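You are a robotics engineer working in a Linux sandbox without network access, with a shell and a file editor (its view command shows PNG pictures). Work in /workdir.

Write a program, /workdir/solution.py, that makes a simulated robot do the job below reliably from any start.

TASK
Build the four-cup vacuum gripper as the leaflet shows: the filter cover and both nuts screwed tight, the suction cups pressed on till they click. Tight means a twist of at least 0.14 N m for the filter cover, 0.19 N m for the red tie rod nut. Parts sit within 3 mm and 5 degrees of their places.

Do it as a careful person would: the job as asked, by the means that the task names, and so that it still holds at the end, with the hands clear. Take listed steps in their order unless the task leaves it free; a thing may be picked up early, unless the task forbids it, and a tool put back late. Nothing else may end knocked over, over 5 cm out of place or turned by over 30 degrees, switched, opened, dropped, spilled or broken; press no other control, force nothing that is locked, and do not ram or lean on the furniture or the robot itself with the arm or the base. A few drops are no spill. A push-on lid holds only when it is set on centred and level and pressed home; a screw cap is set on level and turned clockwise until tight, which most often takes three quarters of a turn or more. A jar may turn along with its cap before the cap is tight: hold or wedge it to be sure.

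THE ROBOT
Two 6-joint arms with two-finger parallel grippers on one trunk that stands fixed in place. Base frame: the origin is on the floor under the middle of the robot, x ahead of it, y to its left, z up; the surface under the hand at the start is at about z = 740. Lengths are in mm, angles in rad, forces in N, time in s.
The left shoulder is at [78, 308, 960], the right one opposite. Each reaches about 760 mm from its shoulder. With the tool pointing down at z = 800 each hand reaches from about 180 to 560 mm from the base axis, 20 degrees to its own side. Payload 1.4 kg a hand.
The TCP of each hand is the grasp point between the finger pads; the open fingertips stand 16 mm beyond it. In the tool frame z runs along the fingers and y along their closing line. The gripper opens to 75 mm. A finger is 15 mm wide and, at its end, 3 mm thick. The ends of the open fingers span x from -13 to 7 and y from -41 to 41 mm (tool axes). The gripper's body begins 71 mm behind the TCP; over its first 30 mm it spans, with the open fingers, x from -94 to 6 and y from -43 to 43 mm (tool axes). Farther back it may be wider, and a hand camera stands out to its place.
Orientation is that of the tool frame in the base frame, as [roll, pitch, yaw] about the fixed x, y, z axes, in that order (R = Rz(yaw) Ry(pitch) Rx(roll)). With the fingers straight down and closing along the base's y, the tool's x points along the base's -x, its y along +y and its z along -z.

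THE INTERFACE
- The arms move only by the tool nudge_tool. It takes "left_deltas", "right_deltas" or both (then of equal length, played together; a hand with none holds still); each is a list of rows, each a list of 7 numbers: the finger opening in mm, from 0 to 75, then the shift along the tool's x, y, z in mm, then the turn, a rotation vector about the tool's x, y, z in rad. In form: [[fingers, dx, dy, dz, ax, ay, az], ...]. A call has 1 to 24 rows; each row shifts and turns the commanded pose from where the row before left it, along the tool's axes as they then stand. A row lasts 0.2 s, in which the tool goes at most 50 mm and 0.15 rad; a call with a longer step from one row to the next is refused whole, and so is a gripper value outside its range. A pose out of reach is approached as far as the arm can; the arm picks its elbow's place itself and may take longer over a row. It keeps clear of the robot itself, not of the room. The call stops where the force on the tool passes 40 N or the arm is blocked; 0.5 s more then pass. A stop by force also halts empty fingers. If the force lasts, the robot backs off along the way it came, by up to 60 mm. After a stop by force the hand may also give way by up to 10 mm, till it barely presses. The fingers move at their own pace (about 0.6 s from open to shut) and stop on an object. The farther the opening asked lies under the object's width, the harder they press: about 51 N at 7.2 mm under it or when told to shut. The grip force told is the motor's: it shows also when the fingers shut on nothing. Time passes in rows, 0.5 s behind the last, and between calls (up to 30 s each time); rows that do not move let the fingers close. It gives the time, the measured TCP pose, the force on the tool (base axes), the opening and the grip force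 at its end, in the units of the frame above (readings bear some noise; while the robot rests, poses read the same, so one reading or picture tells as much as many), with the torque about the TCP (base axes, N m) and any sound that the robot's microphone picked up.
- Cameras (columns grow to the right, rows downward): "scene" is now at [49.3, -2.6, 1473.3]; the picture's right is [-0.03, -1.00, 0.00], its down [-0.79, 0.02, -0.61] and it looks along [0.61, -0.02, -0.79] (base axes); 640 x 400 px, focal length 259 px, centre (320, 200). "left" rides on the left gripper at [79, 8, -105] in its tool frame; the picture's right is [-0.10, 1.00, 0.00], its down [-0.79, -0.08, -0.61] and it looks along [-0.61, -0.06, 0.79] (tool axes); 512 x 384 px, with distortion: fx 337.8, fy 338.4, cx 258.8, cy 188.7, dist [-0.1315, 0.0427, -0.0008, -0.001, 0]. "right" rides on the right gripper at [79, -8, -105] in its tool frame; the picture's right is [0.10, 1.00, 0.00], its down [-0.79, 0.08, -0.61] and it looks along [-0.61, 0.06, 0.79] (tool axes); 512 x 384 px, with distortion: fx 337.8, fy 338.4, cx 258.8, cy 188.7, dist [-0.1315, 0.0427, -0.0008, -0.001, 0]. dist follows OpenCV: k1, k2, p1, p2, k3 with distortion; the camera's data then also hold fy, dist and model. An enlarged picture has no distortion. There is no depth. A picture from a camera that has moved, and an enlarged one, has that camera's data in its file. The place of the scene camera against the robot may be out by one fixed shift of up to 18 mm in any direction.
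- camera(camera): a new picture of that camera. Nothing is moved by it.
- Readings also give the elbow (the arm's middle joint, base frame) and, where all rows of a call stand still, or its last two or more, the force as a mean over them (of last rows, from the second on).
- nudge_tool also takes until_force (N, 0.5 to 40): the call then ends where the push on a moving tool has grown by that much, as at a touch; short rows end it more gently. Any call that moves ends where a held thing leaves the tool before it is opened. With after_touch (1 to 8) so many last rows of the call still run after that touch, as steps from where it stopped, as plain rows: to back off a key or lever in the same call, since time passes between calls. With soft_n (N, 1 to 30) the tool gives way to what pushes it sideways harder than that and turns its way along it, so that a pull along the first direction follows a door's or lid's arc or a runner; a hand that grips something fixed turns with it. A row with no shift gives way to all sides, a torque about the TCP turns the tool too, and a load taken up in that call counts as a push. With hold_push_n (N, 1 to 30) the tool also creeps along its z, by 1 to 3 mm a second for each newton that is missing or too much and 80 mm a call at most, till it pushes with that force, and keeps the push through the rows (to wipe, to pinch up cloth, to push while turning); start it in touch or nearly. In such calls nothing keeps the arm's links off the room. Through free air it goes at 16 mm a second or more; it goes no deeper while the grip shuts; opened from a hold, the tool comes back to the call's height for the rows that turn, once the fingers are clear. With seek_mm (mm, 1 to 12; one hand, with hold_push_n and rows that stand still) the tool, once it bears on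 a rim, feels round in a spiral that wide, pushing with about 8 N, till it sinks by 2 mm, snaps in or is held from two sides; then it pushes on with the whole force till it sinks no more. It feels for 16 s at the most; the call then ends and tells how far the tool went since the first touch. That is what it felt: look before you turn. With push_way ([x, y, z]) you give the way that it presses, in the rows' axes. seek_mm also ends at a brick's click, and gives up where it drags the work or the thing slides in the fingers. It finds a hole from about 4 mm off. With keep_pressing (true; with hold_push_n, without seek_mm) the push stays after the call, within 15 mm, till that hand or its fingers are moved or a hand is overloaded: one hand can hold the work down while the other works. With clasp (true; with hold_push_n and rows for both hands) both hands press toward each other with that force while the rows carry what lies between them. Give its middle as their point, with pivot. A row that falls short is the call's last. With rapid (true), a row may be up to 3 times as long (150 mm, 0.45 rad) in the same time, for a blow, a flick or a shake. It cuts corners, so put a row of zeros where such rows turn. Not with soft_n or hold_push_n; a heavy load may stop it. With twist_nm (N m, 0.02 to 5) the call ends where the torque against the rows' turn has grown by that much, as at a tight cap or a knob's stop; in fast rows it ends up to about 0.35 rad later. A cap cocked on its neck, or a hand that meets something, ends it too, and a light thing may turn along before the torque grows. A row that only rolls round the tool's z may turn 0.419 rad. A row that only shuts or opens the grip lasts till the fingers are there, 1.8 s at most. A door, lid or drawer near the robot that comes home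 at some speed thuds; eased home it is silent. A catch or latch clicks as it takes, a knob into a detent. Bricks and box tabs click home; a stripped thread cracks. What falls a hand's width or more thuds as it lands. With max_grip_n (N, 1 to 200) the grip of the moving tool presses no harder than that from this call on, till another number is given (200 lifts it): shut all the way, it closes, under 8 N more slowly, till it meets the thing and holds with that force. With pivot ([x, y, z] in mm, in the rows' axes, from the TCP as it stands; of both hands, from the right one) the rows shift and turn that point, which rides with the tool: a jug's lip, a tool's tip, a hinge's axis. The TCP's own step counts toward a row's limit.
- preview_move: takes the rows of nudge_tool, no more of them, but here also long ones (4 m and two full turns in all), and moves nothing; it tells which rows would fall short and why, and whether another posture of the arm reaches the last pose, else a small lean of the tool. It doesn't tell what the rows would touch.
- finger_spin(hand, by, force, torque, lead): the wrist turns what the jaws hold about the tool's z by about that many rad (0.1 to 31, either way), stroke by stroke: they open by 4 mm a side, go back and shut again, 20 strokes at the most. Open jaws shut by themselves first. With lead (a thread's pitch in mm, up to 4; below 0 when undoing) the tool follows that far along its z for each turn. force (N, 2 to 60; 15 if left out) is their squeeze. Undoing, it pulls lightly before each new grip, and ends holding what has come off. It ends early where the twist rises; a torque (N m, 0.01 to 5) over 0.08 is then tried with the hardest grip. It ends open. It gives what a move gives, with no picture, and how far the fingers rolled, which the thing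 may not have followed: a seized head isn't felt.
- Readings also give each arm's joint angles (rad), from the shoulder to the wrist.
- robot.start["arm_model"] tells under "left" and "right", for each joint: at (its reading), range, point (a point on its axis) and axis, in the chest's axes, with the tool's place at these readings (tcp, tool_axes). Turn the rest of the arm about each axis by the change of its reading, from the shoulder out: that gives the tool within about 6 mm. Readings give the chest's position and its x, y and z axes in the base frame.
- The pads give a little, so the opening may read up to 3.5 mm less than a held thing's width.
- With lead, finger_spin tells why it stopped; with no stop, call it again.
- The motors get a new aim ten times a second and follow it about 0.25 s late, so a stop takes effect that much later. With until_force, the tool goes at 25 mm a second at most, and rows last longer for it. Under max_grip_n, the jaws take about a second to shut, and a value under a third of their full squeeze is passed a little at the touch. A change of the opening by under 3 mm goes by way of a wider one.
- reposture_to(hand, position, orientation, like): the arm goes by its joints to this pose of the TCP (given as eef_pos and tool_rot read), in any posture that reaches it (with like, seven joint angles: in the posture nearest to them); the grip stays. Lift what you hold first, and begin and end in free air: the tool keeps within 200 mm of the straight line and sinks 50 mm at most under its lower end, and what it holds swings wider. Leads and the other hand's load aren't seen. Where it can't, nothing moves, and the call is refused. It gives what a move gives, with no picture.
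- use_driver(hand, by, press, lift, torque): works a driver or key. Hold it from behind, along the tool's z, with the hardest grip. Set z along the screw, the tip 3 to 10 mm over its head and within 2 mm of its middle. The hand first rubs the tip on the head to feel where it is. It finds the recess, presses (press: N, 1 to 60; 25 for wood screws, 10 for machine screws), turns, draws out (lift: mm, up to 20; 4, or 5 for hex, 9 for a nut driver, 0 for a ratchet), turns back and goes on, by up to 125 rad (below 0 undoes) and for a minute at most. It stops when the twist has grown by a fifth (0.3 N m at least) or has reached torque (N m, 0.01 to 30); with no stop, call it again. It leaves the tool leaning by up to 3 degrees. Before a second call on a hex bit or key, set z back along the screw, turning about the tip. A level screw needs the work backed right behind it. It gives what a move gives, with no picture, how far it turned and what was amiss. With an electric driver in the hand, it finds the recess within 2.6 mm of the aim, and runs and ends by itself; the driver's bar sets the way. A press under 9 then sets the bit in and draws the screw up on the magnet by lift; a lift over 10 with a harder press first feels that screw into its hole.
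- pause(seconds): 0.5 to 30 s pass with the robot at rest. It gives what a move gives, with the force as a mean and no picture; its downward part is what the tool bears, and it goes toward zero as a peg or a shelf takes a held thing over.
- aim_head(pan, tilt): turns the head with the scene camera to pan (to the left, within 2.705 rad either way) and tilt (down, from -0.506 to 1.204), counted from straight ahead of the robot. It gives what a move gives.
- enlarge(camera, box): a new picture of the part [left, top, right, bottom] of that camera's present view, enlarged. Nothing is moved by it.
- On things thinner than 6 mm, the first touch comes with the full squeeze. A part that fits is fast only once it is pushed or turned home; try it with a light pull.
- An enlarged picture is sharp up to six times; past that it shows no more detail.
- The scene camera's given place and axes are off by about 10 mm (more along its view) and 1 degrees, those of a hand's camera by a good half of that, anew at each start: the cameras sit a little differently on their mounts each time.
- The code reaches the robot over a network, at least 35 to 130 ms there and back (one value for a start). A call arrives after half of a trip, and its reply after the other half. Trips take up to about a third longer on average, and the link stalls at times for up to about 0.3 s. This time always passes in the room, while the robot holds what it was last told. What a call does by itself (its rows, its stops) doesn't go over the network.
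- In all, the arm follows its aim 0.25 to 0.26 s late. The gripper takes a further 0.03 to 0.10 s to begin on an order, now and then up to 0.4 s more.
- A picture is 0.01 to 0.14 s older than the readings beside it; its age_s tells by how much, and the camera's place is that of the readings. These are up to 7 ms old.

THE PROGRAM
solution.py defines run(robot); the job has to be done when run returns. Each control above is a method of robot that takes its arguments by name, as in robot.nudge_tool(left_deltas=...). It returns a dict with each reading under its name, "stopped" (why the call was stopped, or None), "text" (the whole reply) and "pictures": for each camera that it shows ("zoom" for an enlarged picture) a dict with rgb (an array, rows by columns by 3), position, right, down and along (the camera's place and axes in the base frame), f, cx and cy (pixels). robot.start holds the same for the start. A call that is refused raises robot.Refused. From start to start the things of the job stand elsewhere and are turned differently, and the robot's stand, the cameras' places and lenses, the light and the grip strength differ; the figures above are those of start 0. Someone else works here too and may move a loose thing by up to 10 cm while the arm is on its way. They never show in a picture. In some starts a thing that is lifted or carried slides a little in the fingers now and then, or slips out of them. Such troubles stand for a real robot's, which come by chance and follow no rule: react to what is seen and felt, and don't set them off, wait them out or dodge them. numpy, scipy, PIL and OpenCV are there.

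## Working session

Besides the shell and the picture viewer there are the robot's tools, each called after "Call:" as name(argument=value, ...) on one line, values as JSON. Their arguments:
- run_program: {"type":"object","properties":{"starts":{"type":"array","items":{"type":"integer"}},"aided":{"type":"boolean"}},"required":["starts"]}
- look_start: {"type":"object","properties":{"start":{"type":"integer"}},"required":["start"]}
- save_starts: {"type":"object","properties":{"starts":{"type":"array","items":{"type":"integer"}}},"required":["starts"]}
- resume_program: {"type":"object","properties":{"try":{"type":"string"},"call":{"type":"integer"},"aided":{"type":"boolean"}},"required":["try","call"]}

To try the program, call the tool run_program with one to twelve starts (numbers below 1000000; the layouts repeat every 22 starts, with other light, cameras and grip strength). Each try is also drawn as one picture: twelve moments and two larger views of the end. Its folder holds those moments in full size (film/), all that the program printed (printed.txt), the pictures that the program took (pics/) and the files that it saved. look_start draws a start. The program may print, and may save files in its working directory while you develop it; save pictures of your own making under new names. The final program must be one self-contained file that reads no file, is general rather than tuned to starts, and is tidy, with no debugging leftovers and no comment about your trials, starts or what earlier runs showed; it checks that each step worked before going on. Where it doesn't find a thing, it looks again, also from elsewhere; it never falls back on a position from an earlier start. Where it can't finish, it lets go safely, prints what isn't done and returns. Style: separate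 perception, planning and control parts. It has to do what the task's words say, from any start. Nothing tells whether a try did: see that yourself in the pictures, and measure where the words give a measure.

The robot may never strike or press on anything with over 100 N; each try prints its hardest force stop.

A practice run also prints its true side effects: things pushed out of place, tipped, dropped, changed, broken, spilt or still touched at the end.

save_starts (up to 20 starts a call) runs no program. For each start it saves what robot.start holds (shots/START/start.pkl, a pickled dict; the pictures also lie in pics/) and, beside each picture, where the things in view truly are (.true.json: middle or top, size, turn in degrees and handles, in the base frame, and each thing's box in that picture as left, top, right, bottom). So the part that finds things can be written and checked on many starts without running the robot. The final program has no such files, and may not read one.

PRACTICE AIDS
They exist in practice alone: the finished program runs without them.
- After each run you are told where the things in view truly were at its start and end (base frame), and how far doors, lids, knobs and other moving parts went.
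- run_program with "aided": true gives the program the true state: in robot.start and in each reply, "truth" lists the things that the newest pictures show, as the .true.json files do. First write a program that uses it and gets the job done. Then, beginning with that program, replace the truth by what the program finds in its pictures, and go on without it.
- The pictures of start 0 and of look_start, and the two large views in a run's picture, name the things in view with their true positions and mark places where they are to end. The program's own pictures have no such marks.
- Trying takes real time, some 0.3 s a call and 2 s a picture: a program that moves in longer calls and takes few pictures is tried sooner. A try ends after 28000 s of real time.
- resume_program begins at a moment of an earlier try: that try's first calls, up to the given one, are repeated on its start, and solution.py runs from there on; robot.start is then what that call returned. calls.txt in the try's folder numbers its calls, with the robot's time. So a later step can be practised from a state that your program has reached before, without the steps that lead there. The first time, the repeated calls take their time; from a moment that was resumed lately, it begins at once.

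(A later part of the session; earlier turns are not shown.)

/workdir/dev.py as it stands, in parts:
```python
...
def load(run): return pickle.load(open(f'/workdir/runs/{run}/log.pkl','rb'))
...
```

```bash
cd /workdir && cat src/d_view.py src/b_solids.py
```

```text
# ======================================================================================
# Perception: pictures, and fitting solid models to their edges
# ======================================================================================

OUTLINE_STEP = 4.0


class View:
    """An undistorted picture, the pose of its camera and whatever else hides things in it."""

    def __init__(self, picture, pose, balance=(1, 1, 1), screens=()):
        self.picture, self.balance = picture, balance
        self.rgb = np.asarray(picture['rgb'], np.float32) * np.asarray(balance, np.float32)
        self.glare = picture.get('glare', np.max(picture['rgb'], axis=-1) > 252)
        self.f = float(picture['f'])
        self.centre = vec(picture['cx'] - 0.5, picture['cy'] - 0.5)
        self.size = vec(self.rgb.shape[1], self.rgb.shape[0])
        self.pose = pose
        self.screens = list(screens)
        self.smooth = cv2.GaussianBlur(self.rgb, (0, 0), 0.7)

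    def reduced(self, factor):
        """The same view with so many times fewer pixels each way."""
        if factor == 1:
            return self
        width, height = (self.size // factor).astype(int)

        def shrink(image):
            image = np.asarray(image, np.float32)[:height * factor, :width * factor]
            return cv2.resize(image, (width, height), interpolation=cv2.INTER_AREA)

        picture = {key: self.picture[key] / factor for key in ('f', 'cx', 'cy')}
        picture.update(rgb=shrink(self.picture['rgb']), glare=shrink(self.glare) > 0.6)
        return View(picture, self.pose, self.balance, self.screens)

    def project(self, points):
        local = (np.asarray(points, float) - self.pose.p) @ self.pose.R
        return local[..., :2] / np.maximum(local[..., 2:], 1.0) * self.f + self.centre

    def rays(self, pixels):
        flat = (np.asarray(pixels, float) - self.centre) / self.f
        rays = np.concatenate([flat, np.ones(flat.shape[:-1] + (1,))], axis=-1) @ self.pose.R.T
        return rays / np.linalg.norm(rays, axis=-1, keepdims=True)

    def on_level(self, pixels, z):
        rays = self.rays(pixels)
        return self.pose.p + rays * ((z - self.pose.p[2]) / np.minimum(rays[..., 2:], -0.02))

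    def scale(self, point):
        """Pixels per mm at a point."""
        return self.f / max(float((point - self.pose.p) @ self.pose.axis), 30.0)

    def holds(self, pixels, margin=0.0):
        return np.all((pixels >= margin) & (pixels <= self.size - 1 - margin), axis=-1)

    def sample(self, image, pixels):
        pixels = pixels.astype(np.float32)
        return cv2.remap(image, pixels[..., 0], pixels[..., 1], cv2.INTER_LINEAR, borderMode=cv2.BORDER_REPLICATE)

    def occluders(self):
        """The screens are fixed to the camera; here they are in the base frame."""
        return [(shape, self.pose * pose) for shape, pose in self.screens]


def stitch(pictures):
    """One picture from overlapping enlargements of a camera at rest, with their brightness evened out."""
    first = pictures[0]
    corners = np.round([(first['cx'] - p['cx'], first['cy'] - p['cy']) for p in pictures]).astype(int)
    low = corners.min(0)
    height, width = first['rgb'].shape[:2]
    size = corners.max(0) - low + (width, height)
    canvas, glare = np.zeros((size[1], size[0], 3), np.float32), np.zeros(size[::-1], bool)
    for picture, (u, v) in zip(pictures, corners - low):
        tile, place = picture['rgb'].astype(np.float32), np.s_[v:v + height, u:u + width]
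        shared = (canvas[place][..., 1] > 30) & (tile[..., 1] > 30) & (tile.max(-1) < 250) & ~glare[place]
        glare[place] = tile.max(-1) > 252
        if shared.sum() > 500:
            tile *= np.median(canvas[place][shared][:, 1] / tile[shared][:, 1])
        canvas[place] = tile
    return dict(rgb=canvas, glare=glare, f=first['f'], cx=first['cx'] - low[0], cy=first['cy'] - low[1])


def table_balance(view, ground):
    """The gains that make the table grey, from points most of which lie bare on it."""
    pixels = view.project(ground)
    u, v = pixels[view.holds(pixels, 2)].astype(int).T
    rgb = view.smooth[v, u] / view.balance
    usable = ~view.glare[v, u] & (rgb[:, 1] > 0.6 * np.percentile(rgb[:, 1], 75))
    ratios = np.log((rgb[usable] + 1) / (rgb[usable, 1:2] + 1))
    crowd = (np.linalg.norm(ratios[:, None] - ratios[None, ::5], axis=-1) < 0.025).sum(1)
    return np.exp(-np.median(ratios[np.linalg.norm(ratios - ratios[crowd.argmax()], axis=1) < 0.04], axis=0))


class Outline:
    """Samples of the edges of some bodies that are visible in a view."""

    def __init__(self, view, bodies, others=(), step=OUTLINE_STEP, margin=3):
        eye = view.pose.p
        points, tangents, owner, index = [], [], [], []
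        for k, (shape, pose) in enumerate(bodies):
            spacing = 2.0 ** (round(2 * math.log2(step / view.scale(pose(shape.middle)))) / 2)
            p, t = shape.edges(pose.R.T @ (eye - pose.p), spacing)
            points.append(pose(p))
            tangents.append(t @ pose.R.T)
            owner.append(np.full(len(p), k))
            index.append(np.arange(len(p)))
        points, tangents, owner, index = (np.concatenate(a) for a in (points, tangents, owner, index))
        pixels = view.project(points)
        along = view.project(points + 0.1 * tangents) - pixels
        length = np.linalg.norm(along, axis=1)
        depth = (points - eye) @ view.pose.axis
        keep = np.flatnonzero(view.holds(pixels, margin) & (depth > 30) & (length * depth > 0.025 * view.f))
        points, pixels, owner, index = points[keep], pixels[keep], owner[keep], index[keep]
        normals = along[keep][:, ::-1] * (1, -1) / length[keep, None]
        distance = np.linalg.norm(points - eye, axis=1)
        reach = np.clip(0.25 * view.f / distance, 0.6, 1.5)[:, None]
        everything = list(bodies) + list(others)
        sides = [cast_all(everything, eye, view.rays(pixels + s * reach * normals)) for s in (-1, 1)]
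        slack = 0.8 + 2.5 * reach[:, 0] * distance / view.f
        seen = np.maximum(sides[0][0], sides[1][0]) > distance - slack
        for s in (-1, 1):
            hidden = cast_all(view.occluders(), eye, view.rays(pixels + s * 2.5 * normals))[0]
            seen &= hidden > distance
        self.points, self.pixels, self.normals = points[seen], pixels[seen], normals[seen]
        self.owner, self.index = owner[seen], index[seen]
        self.sides = np.c_[sides[0][1], sides[1][1]][seen]

    def __len__(self):
        return len(self.points)


def edge_contrast(before, after):
    """How much two colours differ, with changes of hue counted more than changes of brightness."""
    change = (after - before) / ((after + before).mean(-1, keepdims=True) / 2 + 20)
    grey = change.mean(-1, keepdims=True)
    hue = after / (after.mean(-1, keepdims=True) + 20) - before / (before.mean(-1, keepdims=True) + 20)
    hue -= hue.mean(-1, keepdims=True)
    return np.sqrt(grey[..., 0] ** 2 + 1.5 * (hue ** 2).sum(-1))


def find_edges(view, outline, reach):
    """For each sample the offset along its normal to the likeliest edge, and that edge's weight."""
    steps = np.arange(-math.ceil(reach) - 3, math.ceil(reach) + 3.1, 0.5)
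    pixels = outline.pixels[:, None] + steps[None, :, None] * outline.normals[:, None]
    sideways = 1.3 * outline.normals[:, None, ::-1] * (1, -1)
    colours = sum(view.sample(view.smooth, pixels + s * sideways) for s in (-1, 0, 1)) / 3
    slope = np.linalg.norm(colours[:, 4:] - colours[:, :-4], axis=2)[:, 1:-1]
    contrast = edge_contrast(colours[:, :-6], colours[:, 6:])
    steps = steps[3:-3]
    strength = contrast / (contrast + 0.12)
    peak = (slope[:, 1:-1] >= slope[:, :-2]) & (slope[:, 1:-1] > slope[:, 2:])
    score = peak * (strength * np.exp(-0.5 * (steps / (0.7 * reach)) ** 2))[:, 1:-1]
    best = score.argmax(1) + 1
    row = np.arange(len(best))
    a, b, c = slope[row, best - 1], slope[row, best], slope[row, best + 1]
    offset = steps[best] + 0.5 * np.clip(0.5 * (a - c) / np.minimum(a - 2 * b + c, -1e-6), -0.5, 0.5)
    weight = np.clip((strength[row, best] - 0.2) / 0.4, 0, 1) * (score.max(1) > 0)
    return offset, weight


def edge_jacobian(view, outline, pivot):
    """How the samples move along their normals as the bodies shift, and turn about the pivot."""
    local = (outline.points - view.pose.p) @ view.pose.R
    n = outline.normals
    gradient = np.c_[n, -(n * local[:, :2]).sum(1) / local[:, 2]] * (view.f / local[:, 2:]) @ view.pose.R.T
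    return np.c_[gradient, np.cross(outline.points - pivot, gradient)]


class Fit:
    """The result of a fit: the motion that was found, how sure it is and how well the edges agree."""

    def __init__(self, motion, information, support, count):
        self.motion, self.information, self.support, self.count = motion, information, support, count


def pose_prior(shift, turn, axes=np.eye(3)):
    """The information matrix for standard deviations along and about the given axes."""
    prior = np.zeros((6, 6))
    prior[:3, :3] = axes @ np.diag(np.ones(3) / np.square(shift)) @ axes.T
    prior[3:, 3:] = axes @ np.diag(np.ones(3) / np.square(turn)) @ axes.T
    return prior


def solve_edges(rows, reach, prior, so_far):
    """One robust step toward the edges found, from (Jacobian, offset, weight) of each view: the step,
    its information and the share of the edges that agree with it."""
    J, offset, weight = (np.concatenate(a) for a in zip(*rows))
    step = np.zeros(6)
    for width in (0.6 * reach, 0.4 * reach, 0.3 * reach):
        w = weight / (1 + ((offset - J @ step) / width) ** 2) ** 2 / (0.5 * reach) ** 2 * min(1.0, 150 / len(J))
        information = (J * w[:, None]).T @ J
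        step = np.linalg.solve(information + prior, J.T @ (w * offset) - prior @ so_far)
    return step, information, float(np.mean(weight * np.exp(-0.5 * (offset - J @ step) ** 2)))


def fit_edges(views, bodies, others=(), reaches=(6, 4, 3, 2, 2), prior=None, pivot=None):
    """Moves the bodies as one till their edges lie on those of the views. prior is the information
    matrix of the motion (shift, and turn about the pivot) around no motion at all."""
    pivot = bodies[0][1](bodies[0][0].middle) if pivot is None else pivot
    prior = pose_prior(30, 0.3) if prior is None else prior
    start = now = Pose(None, pivot)
    information, support, rows = np.zeros((6, 6)), 0.0, []
    for reach in reaches:
        motion, factor = now * start.inv(), 2 ** max(0, math.ceil(math.log2(reach / 8)))
        moved = [(shape, motion * pose) for shape, pose in bodies]
        outlines = [(view, Outline(view, moved, others)) for view in (view.reduced(factor) for view in views)]
        rows = [(edge_jacobian(view, outline, now.p), *find_edges(view, outline, reach / factor))
                for view, outline in outlines if len(outline)]
        if not rows:
            return Fit(motion, information, 0.0, 0)
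        step, information, support = solve_edges(rows, reach / factor, prior, start.twist_to(now))
        now = now.nudged(step)
    return Fit(now * start.inv(), information, support, sum(len(row[1]) for row in rows))


# ======================================================================================
# Solid models: what the parts look like from a given eye point
# ======================================================================================

NOTHING, GREEN, BEIGE, METAL, MIRROR, WIRE, WHITE, HOLE, BLACK, BRASS, RED, TEAL, BLUE, PAPER = range(14)


class Shape:
    """A rigid solid made of upright cones and convex blocks, with the edges a camera can see."""

    def __init__(self):
        self.cones, self.blocks, self.rings, self.lines = [], [], [], []
        self._tables = None

    def lathe(self, profile, material, at=(0.0, 0.0), smooth=()):
        """A solid of revolution. The profile runs outward, up and inward again as (r, z) or
        (r, z, material of the stretch that ends there); corners listed in smooth show no ring."""
        for k, (a, b) in enumerate(zip(profile, profile[1:])):
            self.cones.append((*at, a[0], a[1], b[0], b[1], b[2] if len(b) > 2 else material))
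        for k, corner in enumerate(profile):
            if corner[0] > 0 and k not in smooth:
                self.rings.append((*at, corner[0], corner[1]))
        return self

    def block(self, corners, material):
        hull = ConvexHull(np.array(corners, float))
        self.blocks.append((np.unique(hull.equations.round(6), axis=0), material, hull.points[hull.vertices]))
        return self

    def prism(self, outline, z0, z1, material, sharp=True):
        self.block([(x, y, z) for x, y in outline for z in (z0, z1)], material)
        for a, b in zip(outline, outline[1:] + outline[:1]):
            self.lines += [((*a, z), (*b, z)) for z in (z0, z1)]
            if sharp:
                self.lines.append(((*a, z0), (*a, z1)))
        return self

    def box(self, length, width, z0, z1, material):
        x, y = length / 2, width / 2
        return self.prism([(-x, -y), (x, -y), (x, y), (-x, y)], z0, z1, material)

    def bore(self, x, radius, z, material=HOLE):
        """A hole in a flat top, seen as a dark disc."""
        return self.lathe([(radius, z + 0.02), (0, z + 0.02)], material, (x, 0.0))

    def join(self, other, shift):
        x, y, z = shift
        self.cones += [tuple(np.add(cone, (x, y, 0, z, 0, z, 0))) for cone in other.cones]
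        self.rings += [tuple(np.add(ring, (x, y, 0, z))) for ring in other.rings]
        self.lines += [np.add(line, shift) for line in other.lines]
        for _, material, corners in other.blocks:
            self.block(corners + shift, material)
        return self

    @property
    def tables(self):
        if self._tables is None:
            cones = np.array(self.cones, float).reshape(-1, 7)
            points = [b[2] for b in self.blocks] + [np.array(l, float) for l in self.lines]
            for sx, sy in ((1, 0), (-1, 0), (0, 1), (0, -1)):
                for r, z in ((2, 3), (4, 5)):
                    points.append(np.c_[cones[:, 0] + sx * cones[:, r], cones[:, 1] + sy * cones[:, r], cones[:, z]])
            points = np.concatenate(points)
            middle = (points.min(0) + points.max(0)) / 2
            self._tables = cones, middle, np.linalg.norm(points - middle, axis=1).max() * 1.05 + 1, points
        return self._tables

    @property
    def middle(self):
        return self.tables[1]

    @property
    def radius(self):
        return self.tables[2]

    @property
    def extremes(self):
        return self.tables[3]

    def box_corners(self):
        return np.array(list(itertools.product(*zip(self.extremes.min(0), self.extremes.max(0)))))

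    def pieces(self):
        """The corners of convex pieces that together cover the solid."""
        circle = np.array([heading(k * math.pi / 8) for k in range(16)])
        return [block[2] for block in self.blocks] + [
            np.r_[(x, y, z0) + r0 * circle, (x, y, z1) + r1 * circle] for x, y, r0, z0, r1, z1, _ in self.cones if z1 > z0]

    def cast(self, eye, rays):
        """Distance along each unit ray to the solid (inf where it misses) and the material hit."""
        cones, middle, radius, _ = self.tables
        depth, material = np.full(len(rays), np.inf), np.zeros(len(rays), int)
        ahead = rays @ (middle - eye)
        near = np.flatnonzero((norm(middle - eye) ** 2 - ahead ** 2 < radius ** 2) & (ahead > -radius))
        if not len(near):
            return depth, material
        d = rays[near]
        hits, kinds = [], []
        with np.errstate(all='ignore'):
            if len(cones):
                cx, cy, r0, z0, r1, z1, kind = cones.T
                ox, oy, dx, dy, dz = eye[0] - cx, eye[1] - cy, d[:, :1], d[:, 1:2], d[:, 2:]
                flat = np.abs(z1 - z0) < 1e-6
                slope = (r1 - r0) / np.where(flat, 1, z1 - z0)
                r_eye = r0 + slope * (eye[2] - z0)
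                a = dx * dx + dy * dy - (slope * dz) ** 2
                b = ox * dx + oy * dy - r_eye * slope * dz
                root = np.sqrt(b * b - a * (ox * ox + oy * oy - r_eye ** 2))
                best = np.full(a.shape, np.inf)
                for t in ((-b - root) / a, (-b + root) / a):
                    z = eye[2] + t * dz
                    best = np.where((t > 0) & ((z - z0) * (z - z1) <= 0) & (t < best), t, best)
                t = (z0 - eye[2]) / dz
                r = np.hypot(ox + t * dx, oy + t * dy)
                hits.append(np.where(flat, np.where((t > 0) & ((r - r0) * (r - r1) <= 0), t, np.inf), best))
                kinds += list(kind.astype(int))
            for planes, kind, _ in self.blocks:
                rate = d @ planes[:, :3].T
                t = -(planes[:, :3] @ eye + planes[:, 3]) / np.where(rate == 0, 1e-12, rate)
                enter, leave = np.where(rate < 0, t, -np.inf).max(1), np.where(rate >= 0, t, np.inf).min(1)
                hits.append(np.where((enter < leave) & (enter > 0), enter, np.inf)[:, None])
                kinds.append(kind)
        hits = np.concatenate(hits, axis=1)
        first = hits.argmin(1)
        depth[near] = hits[np.arange(len(near)), first]
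        material[near] = np.where(np.isfinite(depth[near]), np.array(kinds)[first], NOTHING)
        return depth, material

    def edges(self, eye, spacing):
        """Points about `spacing` apart on all creases and outlines, and their tangents."""
        lines = list(self.lines)
        for cx, cy, r0, z0, r1, z1, _ in self.cones:
            if z1 - z0 < 1.5:
                continue
            away = math.hypot(eye[0] - cx, eye[1] - cy)
            cosine = (r0 + (r1 - r0) / (z1 - z0) * (eye[2] - z0)) / max(away, 1e-6)
            if abs(cosine) < 1:
                for turn in (math.acos(cosine), -math.acos(cosine)):
                    c, s, _ = heading(math.atan2(eye[1] - cy, eye[0] - cx) + turn)
                    lines.append(((cx + r0 * c, cy + r0 * s, z0), (cx + r1 * c, cy + r1 * s, z1)))
        points, tangents = [], []
        if lines:
            ends = np.array(lines, float)
            span = ends[:, 1] - ends[:, 0]
            length = np.linalg.norm(span, axis=1)
            which, share = spread(length / spacing, 1)
            points.append(ends[which, 0] + share[:, None] * span[which])
            tangents.append((span / length[:, None])[which])
        if self.rings:
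            rings = np.array(self.rings, float)
            which, share = spread(2 * math.pi * rings[:, 2] / spacing, 10)
            (cx, cy, r, z), c, s = rings[which].T, np.cos(2 * math.pi * share), np.sin(2 * math.pi * share)
            points.append(np.c_[cx + r * c, cy + r * s, z])
            tangents.append(np.c_[-s, c, 0 * c])
        return np.concatenate(points), np.concatenate(tangents)


def spread(amounts, least):
    """For each curve so many evenly spread samples: the curve's index and the share along it."""
    counts = np.maximum(np.round(amounts).astype(int), least)
    which = np.repeat(np.arange(len(counts)), counts)
    return which, (np.arange(len(which)) - np.repeat(np.cumsum(counts) - counts, counts) + 0.5) / counts[which]


def cast_all(bodies, eye, rays):
    """The first hit of each ray among (shape, pose) pairs: distance, material, index of the body."""
    depth, material, owner = np.full(len(rays), np.inf), np.zeros(len(rays), int), np.full(len(rays), -1)
    for k, (shape, pose) in enumerate(bodies):
        d, m = shape.cast(pose.R.T @ (eye - pose.p), rays @ pose.R)
        nearer = d < depth
        depth[nearer], material[nearer], owner[nearer] = d[nearer], m[nearer], k
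    return depth, material, owner
```

```bash
cd /workdir && cat src/e_find.py
```

```text
# ======================================================================================
# Perception: finding things by their colours and outlines
# ======================================================================================

# Colours are log(red / green) and log(blue / green), counted from the colour of the table.
GROUND_COLOUR = {NOTHING: (0, 0), GREEN: (-0.085, -0.085), BEIGE: (0.125, -0.07)}
GREY_COLOUR = vec(0.075, 0.085)
HUES = {BRASS: (0.28, -0.96), RED: (1, 0.03), TEAL: (-1, 0.08), BLUE: (-0.7, 0.7)}
GREYS = (METAL, MIRROR, WIRE, WHITE)
EDGE_WORTH = 3.0
BORDER = 50
UPRIGHT_BONUS = 1.15


def ramp(value, low, high):
    return np.clip((value - low) / (high - low), 0, 1)


def pixel_grid(low, high):
    return np.stack(np.meshgrid(np.arange(low[0], high[0]), np.arange(low[1], high[1])), axis=-1).astype(float)


def window(image, low, high):
    """A rectangle cut from an image, filled with zeros where it lies outside."""
    cut = np.zeros((high[1] - low[1], high[0] - low[0]), np.float32)
    (u0, v0), (u1, v1) = np.maximum(low, 0), np.minimum(high, image.shape[::-1])
    if u1 > u0 and v1 > v0:
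        cut[v0 - low[1]:v1 - low[1], u0 - low[0]:u1 - low[0]] = image[v0:v1, u0:u1]
    return cut


def chroma(rgb):
    level = np.log(rgb + 6)
    return level[..., ::2] - level[..., 1:2]


def silhouette(view, bodies):
    """The materials that some bodies show in a view, and the first and last pixel of their box."""
    corners = view.project(np.concatenate([pose(shape.box_corners) for shape, pose in bodies]))
    low = np.clip(np.floor(corners.min(0)) - 1, -BORDER, view.size + BORDER - 2).astype(int)
    high = np.clip(np.ceil(corners.max(0)) + 2, low + 2, view.size + BORDER).astype(int)
    rays = view.rays(pixel_grid(low, high))
    return cast_all(bodies, view.pose.p, rays.reshape(-1, 3))[1].reshape(rays.shape[:2]), low, high


class Evidence:
    """For each material, how much each pixel of a view speaks for a yet unknown thing made of it.
    It is reckoned on a picture with so many times fewer pixels each way as `factor` says."""

    def __init__(self, view, factor, known=(), table=None):
        self.fine, self.view, self.maps = view, view.reduced(factor), {}
        self.known = np.zeros(self.view.rgb.shape[:2], int)
        self.open = self.view.rgb.max(-1) > 0
        if table:
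            self.open &= table.holds(self.view.on_level(pixel_grid((0, 0), self.view.size.astype(int)), TABLE_Z), 1)
        for body in known:
            self.paint(body)
        self.hidden = np.zeros(self.open.shape, bool)
        for body in self.view.occluders():
            self.hidden |= self.shown(body) > 0
        self.open &= ~self.hidden
        ground = np.zeros(self.known.shape + (2,), np.float32)
        for material, colour in GROUND_COLOUR.items():
            ground[self.known == material] = colour
        colour, bright = chroma(self.view.rgb), np.log(self.view.rgb[..., 1] + 6)
        bare = self.open & ~self.view.glare & (self.known <= BEIGE) & (np.linalg.norm(colour - ground, axis=-1) < 0.05)
        if bare.sum() > 200:
            colour -= np.median((colour - ground)[bare], axis=0)
        self.bright = bright - (np.median(bright[bare]) if bare.sum() > 200 else np.percentile(bright, 75))
        self.likeness = self.likenesses(colour, ground, self.roughness(factor))
        self.edges = self.edge_field(colour) * ~self.hidden[..., None]

    def roughness(self, factor):
        """How much a surface is striped at the scale of a spring's coils."""
        grey = np.log(self.fine.reduced(max(1, factor // 2)).rgb[..., 1] + 6)
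        ripple = np.clip(600 * np.abs(grey - cv2.GaussianBlur(grey, (0, 0), 1.3)), 0, 255).astype(np.uint8)
        ripple = cv2.resize(cv2.medianBlur(ripple, 11), self.known.shape[::-1], interpolation=cv2.INTER_AREA)
        return ramp(ripple / 600, 0.04, 0.11)

    def likenesses(self, colour, ground, rough):
        strength = np.linalg.norm(colour, axis=-1) + 1e-6
        like = {m: ramp(strength, 0.2, 0.45) * ramp(colour @ hue / strength, 0.8, 0.92) for m, hue in HUES.items()}
        toward, pale = GREY_COLOUR - ground, strength < 0.25
        grey = ((colour - ground) * toward).sum(-1) / (toward ** 2).sum(-1) * pale * ramp(colour[..., 1], -0.07, -0.03)
        grey = np.where(self.view.glare, 0.4, grey)
        like[BLACK] = ramp(-self.bright, 0.7, 1.1) * (strength < 0.3)
        like[METAL] = like[WHITE] = like[PAPER] = ramp(grey, 0.15, 0.55) * (1 - like[BLACK]) * (1 - 0.6 * rough)
        like[MIRROR] = ramp(grey, 0.12, 0.45) * ~self.view.glare
        like[WIRE] = pale * np.maximum(rough * ramp(cv2.blur(grey, (3, 3)), -0.15, 0.15), 0.25 * like[MIRROR])
        for material in (GREEN, BEIGE):
            like[material] = ramp(np.linalg.norm(colour - GROUND_COLOUR[material], axis=-1), 0.07, 0.04)
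        like[BEIGE] = np.maximum(like[BEIGE], 0.5 * self.view.glare)
        return like

    def edge_field(self, colour):
        """Edge strength times the cosine and the sine of twice the direction across the edge."""
        layers = np.dstack([self.bright, 1.5 * np.clip(colour, -0.3, 0.3)]).astype(np.float32)
        gx, gy = cv2.Sobel(layers, -1, 1, 0) / 4, cv2.Sobel(layers, -1, 0, 1) / 4
        field = np.dstack([(gx * gx - gy * gy).sum(-1), 2 * (gx * gy).sum(-1)])
        return field / (np.linalg.norm(field, axis=-1, keepdims=True) + 0.12 ** 2)

    def shown(self, body):
        material, low, _ = silhouette(self.view, [body])
        return window(material, -low, self.view.size.astype(int) - low).astype(int)

    def paint(self, body):
        """Enters a body as known."""
        material = self.shown(body)
        self.known = np.where((material > BEIGE) | (self.known == NOTHING), material, self.known)
        self.open &= material != PAPER
        self.maps = {}

    def near(self, materials):
        return cv2.dilate(np.isin(self.known, materials).astype(np.uint8), np.ones((3, 3))) > 0

    def of(self, material):
        if material not in self.maps:
            taken = self.near(range(METAL, PAPER + 1))
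            if material in ('cos', 'sin'):
                worth = self.edges[..., int(material == 'sin')] * np.where(taken, 0.3, 1.0)
            else:
                like = self.likeness[material] * ~self.near(GREYS + (HOLE, BLACK) if material in GREYS else [material])
                doubt = {MIRROR: 0.05, WHITE: 0.6, PAPER: 0.3}.get(material, 1.0)
                worth = (like - (1 - like) * np.where(taken, 0.15, 1.0) * doubt) * self.open
            self.maps[material] = worth.astype(np.float32)
        return self.maps[material]

    def blobs(self, materials, least):
        """The middle pixels of the patches of `least` mm2 or more that nothing known explains, largest first."""
        mask = np.any([self.of(material) > 0.2 for material in materials], axis=0).astype(np.uint8)
        _, _, stats, middles = cv2.connectedComponentsWithStats(cv2.morphologyEx(mask, cv2.MORPH_CLOSE, np.ones((3, 3))))
        found = [(stat[cv2.CC_STAT_AREA] / self.view.scale(self.view.on_level(middle, TABLE_Z + 20)) ** 2, tuple(middle))
                 for stat, middle in zip(stats[1:], middles[1:]) if stat[cv2.CC_STAT_AREA] > 3]
        return [vec(*middle) for area, middle in sorted(found, reverse=True) if area > least]

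    def slide(self, bodies, steps, scale, others=()):
        """Slides the image of some bodies by up to so many pixels: the best worth (mm2), its share of
        the greatest possible worth, and the shift that has it."""
        material, low, high = silhouette(self.view, bodies)
        layers = {m: (material == m).astype(np.float32) for m in np.unique(material) if m not in (NOTHING, HOLE)}
        outline = Outline(self.view, bodies, others, 1.5, 2 - BORDER)
        if not layers or not len(outline):
            return 0.0, 0.0, np.zeros(2)
        shown = window(~self.hidden, low, high)
        greatest = sum((layer * shown).sum() for layer in layers.values()) + len(outline) * 1.5 * EDGE_WORTH * scale
        u, v = np.clip(np.round(outline.pixels).astype(int) - low, 0, high - low - 1).T
        nx, ny = outline.normals.T
        for name, value in (('cos', nx * nx - ny * ny), ('sin', 2 * nx * ny)):
            layers[name] = np.zeros(material.shape, np.float32)
            np.add.at(layers[name], (v, u), value * 1.5 * EDGE_WORTH * scale)
        worth = sum(cv2.matchTemplate(window(self.of(m), low - steps, high + steps), layer, cv2.TM_CCORR)
                    for m, layer in layers.items())
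        _, best, _, where = cv2.minMaxLoc(worth)
        return best / scale ** 2, best / greatest, vec(*where) - steps

    def match(self, shape, pose, reach):
        """As slide, for one body that moves on its level by up to `reach` mm; gives its pose last."""
        middle = pose(shape.middle)
        scale = self.view.scale(middle)
        worth, share, shift = self.slide([(shape, pose)], math.ceil(reach * scale), scale)
        return worth, share, centred_on(self.view, self.view.project(middle) + shift, shape, pose)


class Thing:
    """A thing of some kind at a pose in the base frame."""

    def __init__(self, kind, pose, shape=None):
        self.kind, self.pose, self.shape = kind, pose, shape or kind.shape

    def at(self, pose):
        return Thing(self.kind, pose, self.shape)

    @property
    def body(self):
        return self.shape, self.pose

    @property
    def middle(self):
        return self.pose(self.shape.middle)

    @property
    def lying(self):
        return abs(self.pose.axis[2]) < 0.7

    @property
    def inverted(self):
        return self.pose.axis[2] <= -0.7


def bodies_of(things):
    return [thing.body for thing in things]


def resting_prior(thing, height_error):
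    """How far a thing that rests on something may be from a first guess of its pose."""
    if not thing.kind.round:
        return pose_prior((8, 8, height_error), (0.01 * height_error, 0.006 * height_error, 0.1), rot_z(thing.pose.yaw))
    if thing.lying:
        return pose_prior((5, 5, height_error + 0.5), (0.02, 0.08, 0.25), rot_z(azimuth(thing.pose.axis)))
    return pose_prior((5, 5, height_error), (0.01, 0.01, 0.1))


def ground_level(spots, boards):
    on_board = [np.all(np.abs(board.pose.inv()(spots)[..., :2]) < BOARD_SIZE / 2, axis=-1) for board in boards]
    return TABLE_Z + BOARD_TOP * np.any(on_board, axis=0)


def box_surface(low, high, spacing):
    axes = [np.linspace(a, b, math.ceil((b - a) / spacing) + 1) for a, b in zip(low, high)]
    points = np.array(list(itertools.product(*axes)))
    return points[np.any((points == low) | (points == high), axis=1)]


@functools.lru_cache(maxsize=None)
def footprint(kind):
    """Points under a thing that stands upright, in its own frame."""
    low, high = kind.shape.box_corners[[0, -1]]
    points = box_surface(low, (*high[:2], low[2]), 4)
    return points[np.isfinite(kind.shape.cast(1e4 * UP, (points * 0.98 - 1e4 * UP) / 1e4)[0])]


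def laid_down(bar, boards):
    """A bar as it comes to rest at its place: on a board, on the table, or slanting from one to the other."""
    flat = Pose(rot_z(bar.pose.yaw), bar.pose.p)
    ground = flat(footprint(bar.kind))
    ground[:, 2] = ground_level(ground, boards)
    planes = ConvexHull(np.r_[ground, [flat.p - 100 * UP]]).equations
    planes = planes[planes[:, 2] > 0.95]
    rises = -(planes[:, :3] @ flat.p + planes[:, 3]) / planes[:, 2]
    return bar.at(Pose(turn_onto(UP, planes[rises.argmin(), :3]) @ flat.R, flat.p + rises.min() * UP))


def resting_poses(kind, spot):
    poses = [kind.upright(spot)] + ([] if kind.reversible else [kind.inverted(spot)])
    return poses + [kind.lying(spot, k * math.pi / 8) for k in range(8 if kind.reversible else 16)]


def centred_on(view, pixel, shape, pose):
    middle = pose(shape.middle)
    return pose.shifted(view.on_level(pixel, middle[2]) - middle)


class Sighting:
    """A guess at a thing after it has been fitted to a view, and how well it explains that view."""

    def __init__(self, thing, evidence, others, height_error, reaches=(4, 3, 2, 2)):
        view = evidence.fine
        self.fit = fit_edges([view], [thing.body], others, reaches, resting_prior(thing, height_error))
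        self.thing = thing.at(self.fit.motion * thing.pose)
        worth, self.share, _ = evidence.match(*self.thing.body, 0)
        length = self.fit.count * OUTLINE_STEP / view.scale(thing.middle)
        self.worth = worth + 2 * EDGE_WORTH * length * (self.fit.support - 0.45)
        self.worth *= 1.0 if self.thing.lying or self.thing.inverted else UPRIGHT_BONUS


def explain_blob(evidence, pixel, kinds, known, boards, height_error):
    """The best sighting of a round part, of any of the kinds and in any resting pose, near a pixel."""
    level = ground_level(evidence.view.on_level(pixel, TABLE_Z + 20), boards)
    sightings = []
    for kind in kinds:
        tries = [evidence.match(kind.shape, centred_on(evidence.view, pixel, kind.shape, pose), 22)
                 for pose in resting_poses(kind, level * UP)]
        tries = sorted(tries[:2], key=lambda t: -t[0]) + sorted(tries[2:], key=lambda t: -t[0])[:2]
        for worth, _, pose in tries:
            if worth < 0.6 * max(t[0] for t in tries):
                continue
            seen = evidence.view.project(pose(kind.shape.middle))
            for ground in (TABLE_Z, TABLE_Z + BOARD_TOP):
                thing = Thing(kind, centred_on(evidence.view, seen, kind.shape, pose.shifted((ground - level) * UP)))
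                if ground_level(thing.middle, boards) == ground:
                    sightings.append(Sighting(thing, evidence, known, height_error))
    return max(sightings, key=lambda s: s.worth, default=None)


def find_round_parts(evidence, kinds, known, boards, height_error):
    """Explains the coloured and the grey patches of a view one by one; the sightings, best first."""
    found, known = [], list(known)
    for materials in ((TEAL,), (RED,), (BRASS,), GREYS):
        suspects = [kind for kind in kinds if kind.material in materials]
        tried = []
        while suspects and len(tried) < 24:
            fresh = [pixel for pixel in evidence.blobs(materials, 50) if all(norm(pixel - t) > 3 for t in tried)]
            if not fresh:
                break
            tried.append(fresh[0])
            best = explain_blob(evidence, fresh[0], suspects, known, boards, height_error)
            if best and best.share > 0.22 and best.worth > 300:
                found.append(best)
                known.append(best.thing.body)
                evidence.paint(best.thing.body)
    return sorted(found, key=lambda s: -s.worth)


def best_match(evidence, thing, guesses, reach):
    """The best matching pose of a large thing within so many mm of any of the guesses, or None."""
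    pose = max([(0.0, 0.0, None)] + [evidence.match(thing.shape, guess, reach) for guess in guesses], key=lambda t: t[0])[2]
    if pose is None:
        return None
    tries = [evidence.match(thing.shape, Pose(rot_z(turn * RAD) @ pose.R, pose.p), 12) for turn in (-3, -1.5, 0, 1.5, 3)]
    return thing.at(max(tries, key=lambda t: t[0])[2])


def find_large(evidence, thing, yaws, seeds=2):
    """A board, a bar or the flange, sought at the largest patches of its material."""
    return best_match(evidence, thing, [centred_on(evidence.view, pixel, thing.shape, Pose(rot_z(yaw), thing.pose.p))
                                        for pixel in evidence.blobs([thing.kind.material], 300)[:seeds] for yaw in yaws], 70)


def sight_bar(evidence, guess, others, boards, height_error):
    """The sighting of a bar from a rough guess at its pose."""
    bar = Sighting(guess, evidence, others, 6, (16, 12, 8, 6, 4, 3)).thing
    for _ in range(2):
        seen = evidence.view.project(bar.middle)
        sighting = Sighting(bar.at(centred_on(evidence.view, seen, *laid_down(bar, boards).body)), evidence, others, height_error)
        bar = sighting.thing
    return sighting


def refined(view, thing, others=()):
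    """A large thing that stands flat on the table, fitted to a view."""
    prior = pose_prior((20, 20, 0.1), (1e-3, 1e-3, 0.1))
    return thing.at(fit_edges([view], [thing.body], others, (12, 8, 6, 4, 3, 2, 2), prior, thing.pose.p).motion * thing.pose)


def level_camera(view, things):
    """The camera pose at which the given things lie flat on the table. Their poses are refined too."""
    fits = [fit_edges([view], [thing.body], bodies_of(t for t in things if t is not thing), (12, 10, 8, 6, 4, 3, 2, 2))
            for thing in things]
    seen = [(fit.motion * thing.pose, np.linalg.cholesky(fit.information + 1e-6 * np.eye(6)).T, thing)
            for fit, thing in zip(fits, things)]
    pivot = np.mean([thing.pose.p for thing in things], axis=0)

    def motion(x):
        return Pose(None, pivot).nudged(vec(0, 0, x[0], x[1], x[2], 0)) * Pose(None, -pivot)

    def flat(x, k):
        return Pose(rot_z(x[5 + 3 * k]), (x[3 + 3 * k], x[4 + 3 * k], TABLE_Z))

    def misfit(x):
        middles = [Pose(None, thing.shape.middle) for thing in things]
        return np.concatenate([x[:3] / (30, 0.03, 0.03)] + [
            root @ (motion(x) * pose * middles[k]).twist_to(flat(x, k) * middles[k]) for k, (pose, root, _) in enumerate(seen)])

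    x = least_squares(misfit, np.r_[0, 0, 0, [v for pose, _, _ in seen for v in (*pose.p[:2], pose.yaw)]],
                      x_scale='jac', loss='soft_l1').x
    for k, thing in enumerate(things):
        thing.pose = flat(x, k)
    return motion(x) * view.pose


def straight_border(points):
    """Slope and offset of the line x = slope * y + offset that most of the (x, y) points lie on."""
    ends = points[np.linspace(0, len(points) - 1, 14).astype(int)]
    lines = [np.polyfit((a[1], b[1]), (a[0], b[0]), 1) for a, b in itertools.combinations(ends, 2) if abs(a[1] - b[1]) > 40]
    close = max((np.abs(np.polyval(line, points[:, 1]) - points[:, 0]) < 4 for line in lines), key=np.sum)
    return np.polyfit(points[close, 1], points[close, 0], 1)


class Table:
    """The table top: a frame in the middle of its front edge with x pointing across it, and its half length."""

    DEPTH = 560.0

    def __init__(self, view):
        x, y = np.meshgrid(np.arange(150.0, 900, 2), np.arange(-900.0, 900, 2), indexing='ij')
        ground = np.dstack([x, y, np.full(x.shape, TABLE_Z)])
        pixels = view.project(ground)
        rgb = view.sample(cv2.GaussianBlur(view.rgb, (0, 0), 1.5), pixels)
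        seen = view.holds(pixels, 4) & (rgb[..., 1] > 0)
        lit = rgb[..., 1] > 0.45 * np.median(rgb[seen][:, 1])
        colour = chroma(rgb)
        top = seen & lit & ((colour.sum(-1) < 0.07) & (np.abs(colour).max(-1) < 0.16))
        _, labels, stats, _ = cv2.connectedComponentsWithStats(
            cv2.morphologyEx(top.astype(np.uint8), cv2.MORPH_OPEN, np.ones((5, 5))))
        top = labels == 1 + stats[1:, cv2.CC_STAT_AREA].argmax()
        columns = np.flatnonzero(top.any(0) & (np.abs(y[0]) < 520))
        slope, offset = straight_border(ground[top.argmax(0)[columns], columns][:, :2])
        frame = Pose(rot_z(-math.atan(slope)), (offset, 0, TABLE_Z))
        right, left = np.percentile(frame.inv()(ground[top])[:, 1], (0.15, 99.85))
        self.frame, self.half = frame * Pose(None, (0, (left + right) / 2, 0)), (left - right) / 2

    def holds(self, points, margin=0.0):
        local = self.frame.inv()(points)
        return (local[..., 0] > margin) & (local[..., 0] < self.DEPTH) & (np.abs(local[..., 1]) < self.half - margin)
```

```bash
cd /workdir && ls; ls tmp | head -80; ls runs runs/014_start5 | head -120; cat runs/014_start5/printed.txt | tail -40
```

```text
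dev.py
exp
mk.sh
models0.py
mont.py
pics
py
rs.sh
runs
shapefit.py
shots
solution.py
src
start0
tmp
a.png
a.py
arm1.py
b.png
cal2.py
cal_007_start3.pkl
cal_007_start5.pkl
cal_007_start7.pkl
det.py
fing.py
fing2.py
greys.py
kin0.py
kin1.py
ls.py
m1.py
m2.py
m3.py
o1.txt
o2.txt
o3.txt
o5.txt
o7.txt
plan1.py
plan2.py
reg.py
s0.png
s1.png
scan.py
scan0.jpg
scan1.jpg
scan10.jpg
scan11.jpg
scan12.jpg
scan13.jpg
scan14.jpg
scan15.jpg
scan16.jpg
scan17.jpg
scan18.jpg
scan19.jpg
scan2.jpg
scan3.jpg
scan4.jpg
scan5.jpg
scan6.jpg
scan7.jpg
scan8.jpg
scan9.jpg
spr.py
world0.pkl
world1.pkl
world10.pkl
world11.pkl
world12.pkl
world13.pkl
world14.pkl
world15.pkl
world16.pkl
world17.pkl
world18.pkl
world19.pkl
world2.pkl
world3.pkl
world4.pkl
world5.pkl
world6.pkl
world7.pkl
world8.pkl
world9.pkl
z0.png
z16.png
runs:
001_start0
003_start0
004_start0
004_start1
004_start2
004_start3
005_start0
005_start16
006_start0
006_start16
007_start3
007_start5
007_start7
008_start3
009_start5
010_start5
011_start0
011_start1
011_start2
011_start3
011_start4
011_start5
011_start6
011_start7
011_start8
011_start9
012_start10
012_start11
012_start12
012_start13
012_start14
012_start15
012_start16
012_start17
012_start18
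012_start19
013_start5
013_start7
014_start5
014_start7
015_start5

runs/014_start5:
calls.txt
film
film.png
log.txt
moves.txt
pics
printed.txt
solution.py
state_0087.pkl
state_0121.pkl
state_0211.pkl
state_0243.pkl
state_0276.pkl
v0072_sight.jpg
v0072_sight.pkl
v0080_load.jpg
v0080_load.pkl
v0087_sight.jpg
v0087_sight.pkl
v0091_sight.jpg
v0091_sight.pkl
v0099_load.jpg
v0099_load.pkl
v0101_assembly.jpg
v0101_assembly.pkl
v0102_load.jpg
v0102_load.pkl
v0106_assembly.jpg
v0106_assembly.pkl
v0107_load.jpg
v0107_load.pkl
v0111_assembly.jpg
v0111_assembly.pkl
v0112_load.jpg
v0112_load.pkl
v0120_assembly.jpg
v0120_assembly.pkl
v0121_verify.jpg
v0121_verify.pkl
v0123_sight.jpg
v0123_sight.pkl
v0131_load.jpg
v0131_load.pkl
v0134_assembly.jpg
v0134_assembly.pkl
v0135_load.jpg
v0135_load.pkl
v0139_assembly.jpg
v0139_assembly.pkl
v0140_load.jpg
v0140_load.pkl
v0144_assembly.jpg
v0144_assembly.pkl
v0145_load.jpg
v0145_load.pkl
v0210_assembly.jpg
v0210_assembly.pkl
v0211_verify.jpg
v0211_verify.pkl
v0214_sight.jpg
v0214_sight.pkl
v0221_load.jpg
v0221_load.pkl
v0223_assembly.jpg
v0223_assembly.pkl
v0224_load.jpg
v0224_load.pkl
v0228_assembly.jpg
v0228_assembly.pkl
v0229_load.jpg
v0229_load.pkl
v0233_assembly.jpg
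v0233_assembly.pkl
v0234_load.jpg
v0234_load.pkl
v0242_assembly.jpg
```

```bash
cd /workdir && ls pics start0 start0/pics shots shots/0 shots/0/pics | head -60; python3 -c "
import json;d=json.load(open('shots/0/pics/000_scene.true.json'))
for t in (d if isinstance(d,list) else d.get('things',d)): print(t)
" | cut -c1-260 | head -40
```

```text
pics:

shots:
0
1
10
11
12
13
14
15
16
17
18
19
2
3
4
5
6
7
8
9

shots/0:
pics
start.pkl

shots/0/pics:
000_left.json
000_left.png
000_left.true.json
000_right.json
000_right.png
000_right.true.json
000_scene.json
000_scene.png
000_scene.true.json

start0:
pics

start0/pics:
000_left.json
000_left.png
000_right.json
000_right.png
000_scene.json
000_scene.png
{'name': 'gripper flange', 'centre': [449.0, -29.0, 796.0], 'size': [200.0, 104.0, 112.0], 'yaw': -165.0, 'tilt': 0, 'foot_top_z': [740.0, 852.0], 'box': [310, 201, 344, 275]}
{'name': 'filter element', 'centre': [622.0, 58.0, 753.0], 'size': [17.0, 17.0, 26.0], 'yaw': -39.0, 'tilt': 0, 'foot_top_z': [740.0, 766.0], 'box': [297, 194, 302, 202]}
{'name': 'spacer tube', 'centre': [571.0, 125.0, 762.0], 'size': [22.0, 21.0, 44.0], 'yaw': 28.0, 'tilt': 0, 'foot_top_z': [740.0, 784.0], 'box': [275, 202, 283, 215]}
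{'name': 'spacer tube', 'centre': [487.0, 123.0, 762.0], 'size': [22.0, 21.0, 44.0], 'yaw': -123.0, 'tilt': 0, 'foot_top_z': [740.0, 784.0], 'box': [273, 224, 282, 237]}
{'name': 'carrier bar', 'centre': [525.0, 474.0, 763.0], 'size': [270.0, 32.0, 36.0], 'yaw': -43.0, 'tilt': 3, 'foot_top_z': [740.0, 786.0], 'box': [127, 196, 209, 258]}
{'name': 'keeper bar', 'centre': [475.0, 332.0, 752.0], 'size': [270.0, 28.0, 8.0], 'yaw': 176.0, 'tilt': 0, 'foot_top_z': [748.0, 756.0], 'box': [191, 202, 227, 280]}
{'name': 'cup plunger', 'centre': [433.0, -136.0, 770.0], 'size': [20.0, 20.0, 61.0], 'yaw': -142.0, 'tilt': 0, 'foot_top_z': [740.0, 801.0], 'box': [359, 237, 366, 248]}
{'name': 'coil spring', 'centre': [389.0, 81.0, 750.0], 'size': [18.0, 17.0, 20.0], 'yaw': -13.0, 'tilt': 0, 'foot_top_z': [740.0, 760.0], 'box': [286, 257, 293, 265]}
{'name': 'cup plunger', 'centre': [278.0, -405.0, 770.0], 'size': [20.0, 20.0, 61.0], 'yaw': -85.0, 'tilt': 0, 'foot_top_z': [740.0, 801.0], 'box': [466, 288, 479, 298]}
{'name': 'coil spring', 'centre': [304.0, -65.0, 750.0], 'size': [18.0, 17.0, 20.0], 'yaw': 106.0, 'tilt': 0, 'foot_top_z': [740.0, 760.0], 'box': [338, 285, 345, 293]}
{'name': 'cup plunger', 'centre': [297.0, -280.0, 770.0], 'size': [20.0, 20.0, 61.0], 'yaw': 113.0, 'tilt': 0, 'foot_top_z': [740.0, 801.0], 'box': [418, 282, 428, 292]}
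{'name': 'coil spring', 'centre': [338.0, -439.0, 758.0], 'size': [18.0, 17.0, 20.0], 'yaw': 68.0, 'tilt': 0, 'foot_top_z': [748.0, 768.0], 'box': [469, 268, 479, 277]}
{'name': 'cup plunger', 'centre': [477.0, -484.0, 770.0], 'size': [20.0, 20.0, 61.0], 'yaw': 157.0, 'tilt': 0, 'foot_top_z': [740.0, 801.0]}
{'name': 'filter cover', 'centre': [292.0, 153.0, 752.0], 'size': [32.0, 32.0, 24.0], 'yaw': -176.0, 'tilt': 0, 'foot_top_z': [740.0, 763.0], 'box': [255, 288, 268, 302]}
{'name': 'red tie rod nut', 'centre': [290.0, -200.0, 755.0], 'size': [26.0, 26.0, 31.0], 'yaw': -68.0, 'tilt': 0, 'foot_top_z': [740.0, 771.0], 'box': [388, 286, 398, 297]}
{'name': 'red tie rod nut', 'centre': [355.0, -272.0, 763.0], 'size': [26.0, 26.0, 31.0], 'yaw': 15.0, 'tilt': 0, 'foot_top_z': [748.0, 779.0], 'box': [409, 261, 420, 273]}
```

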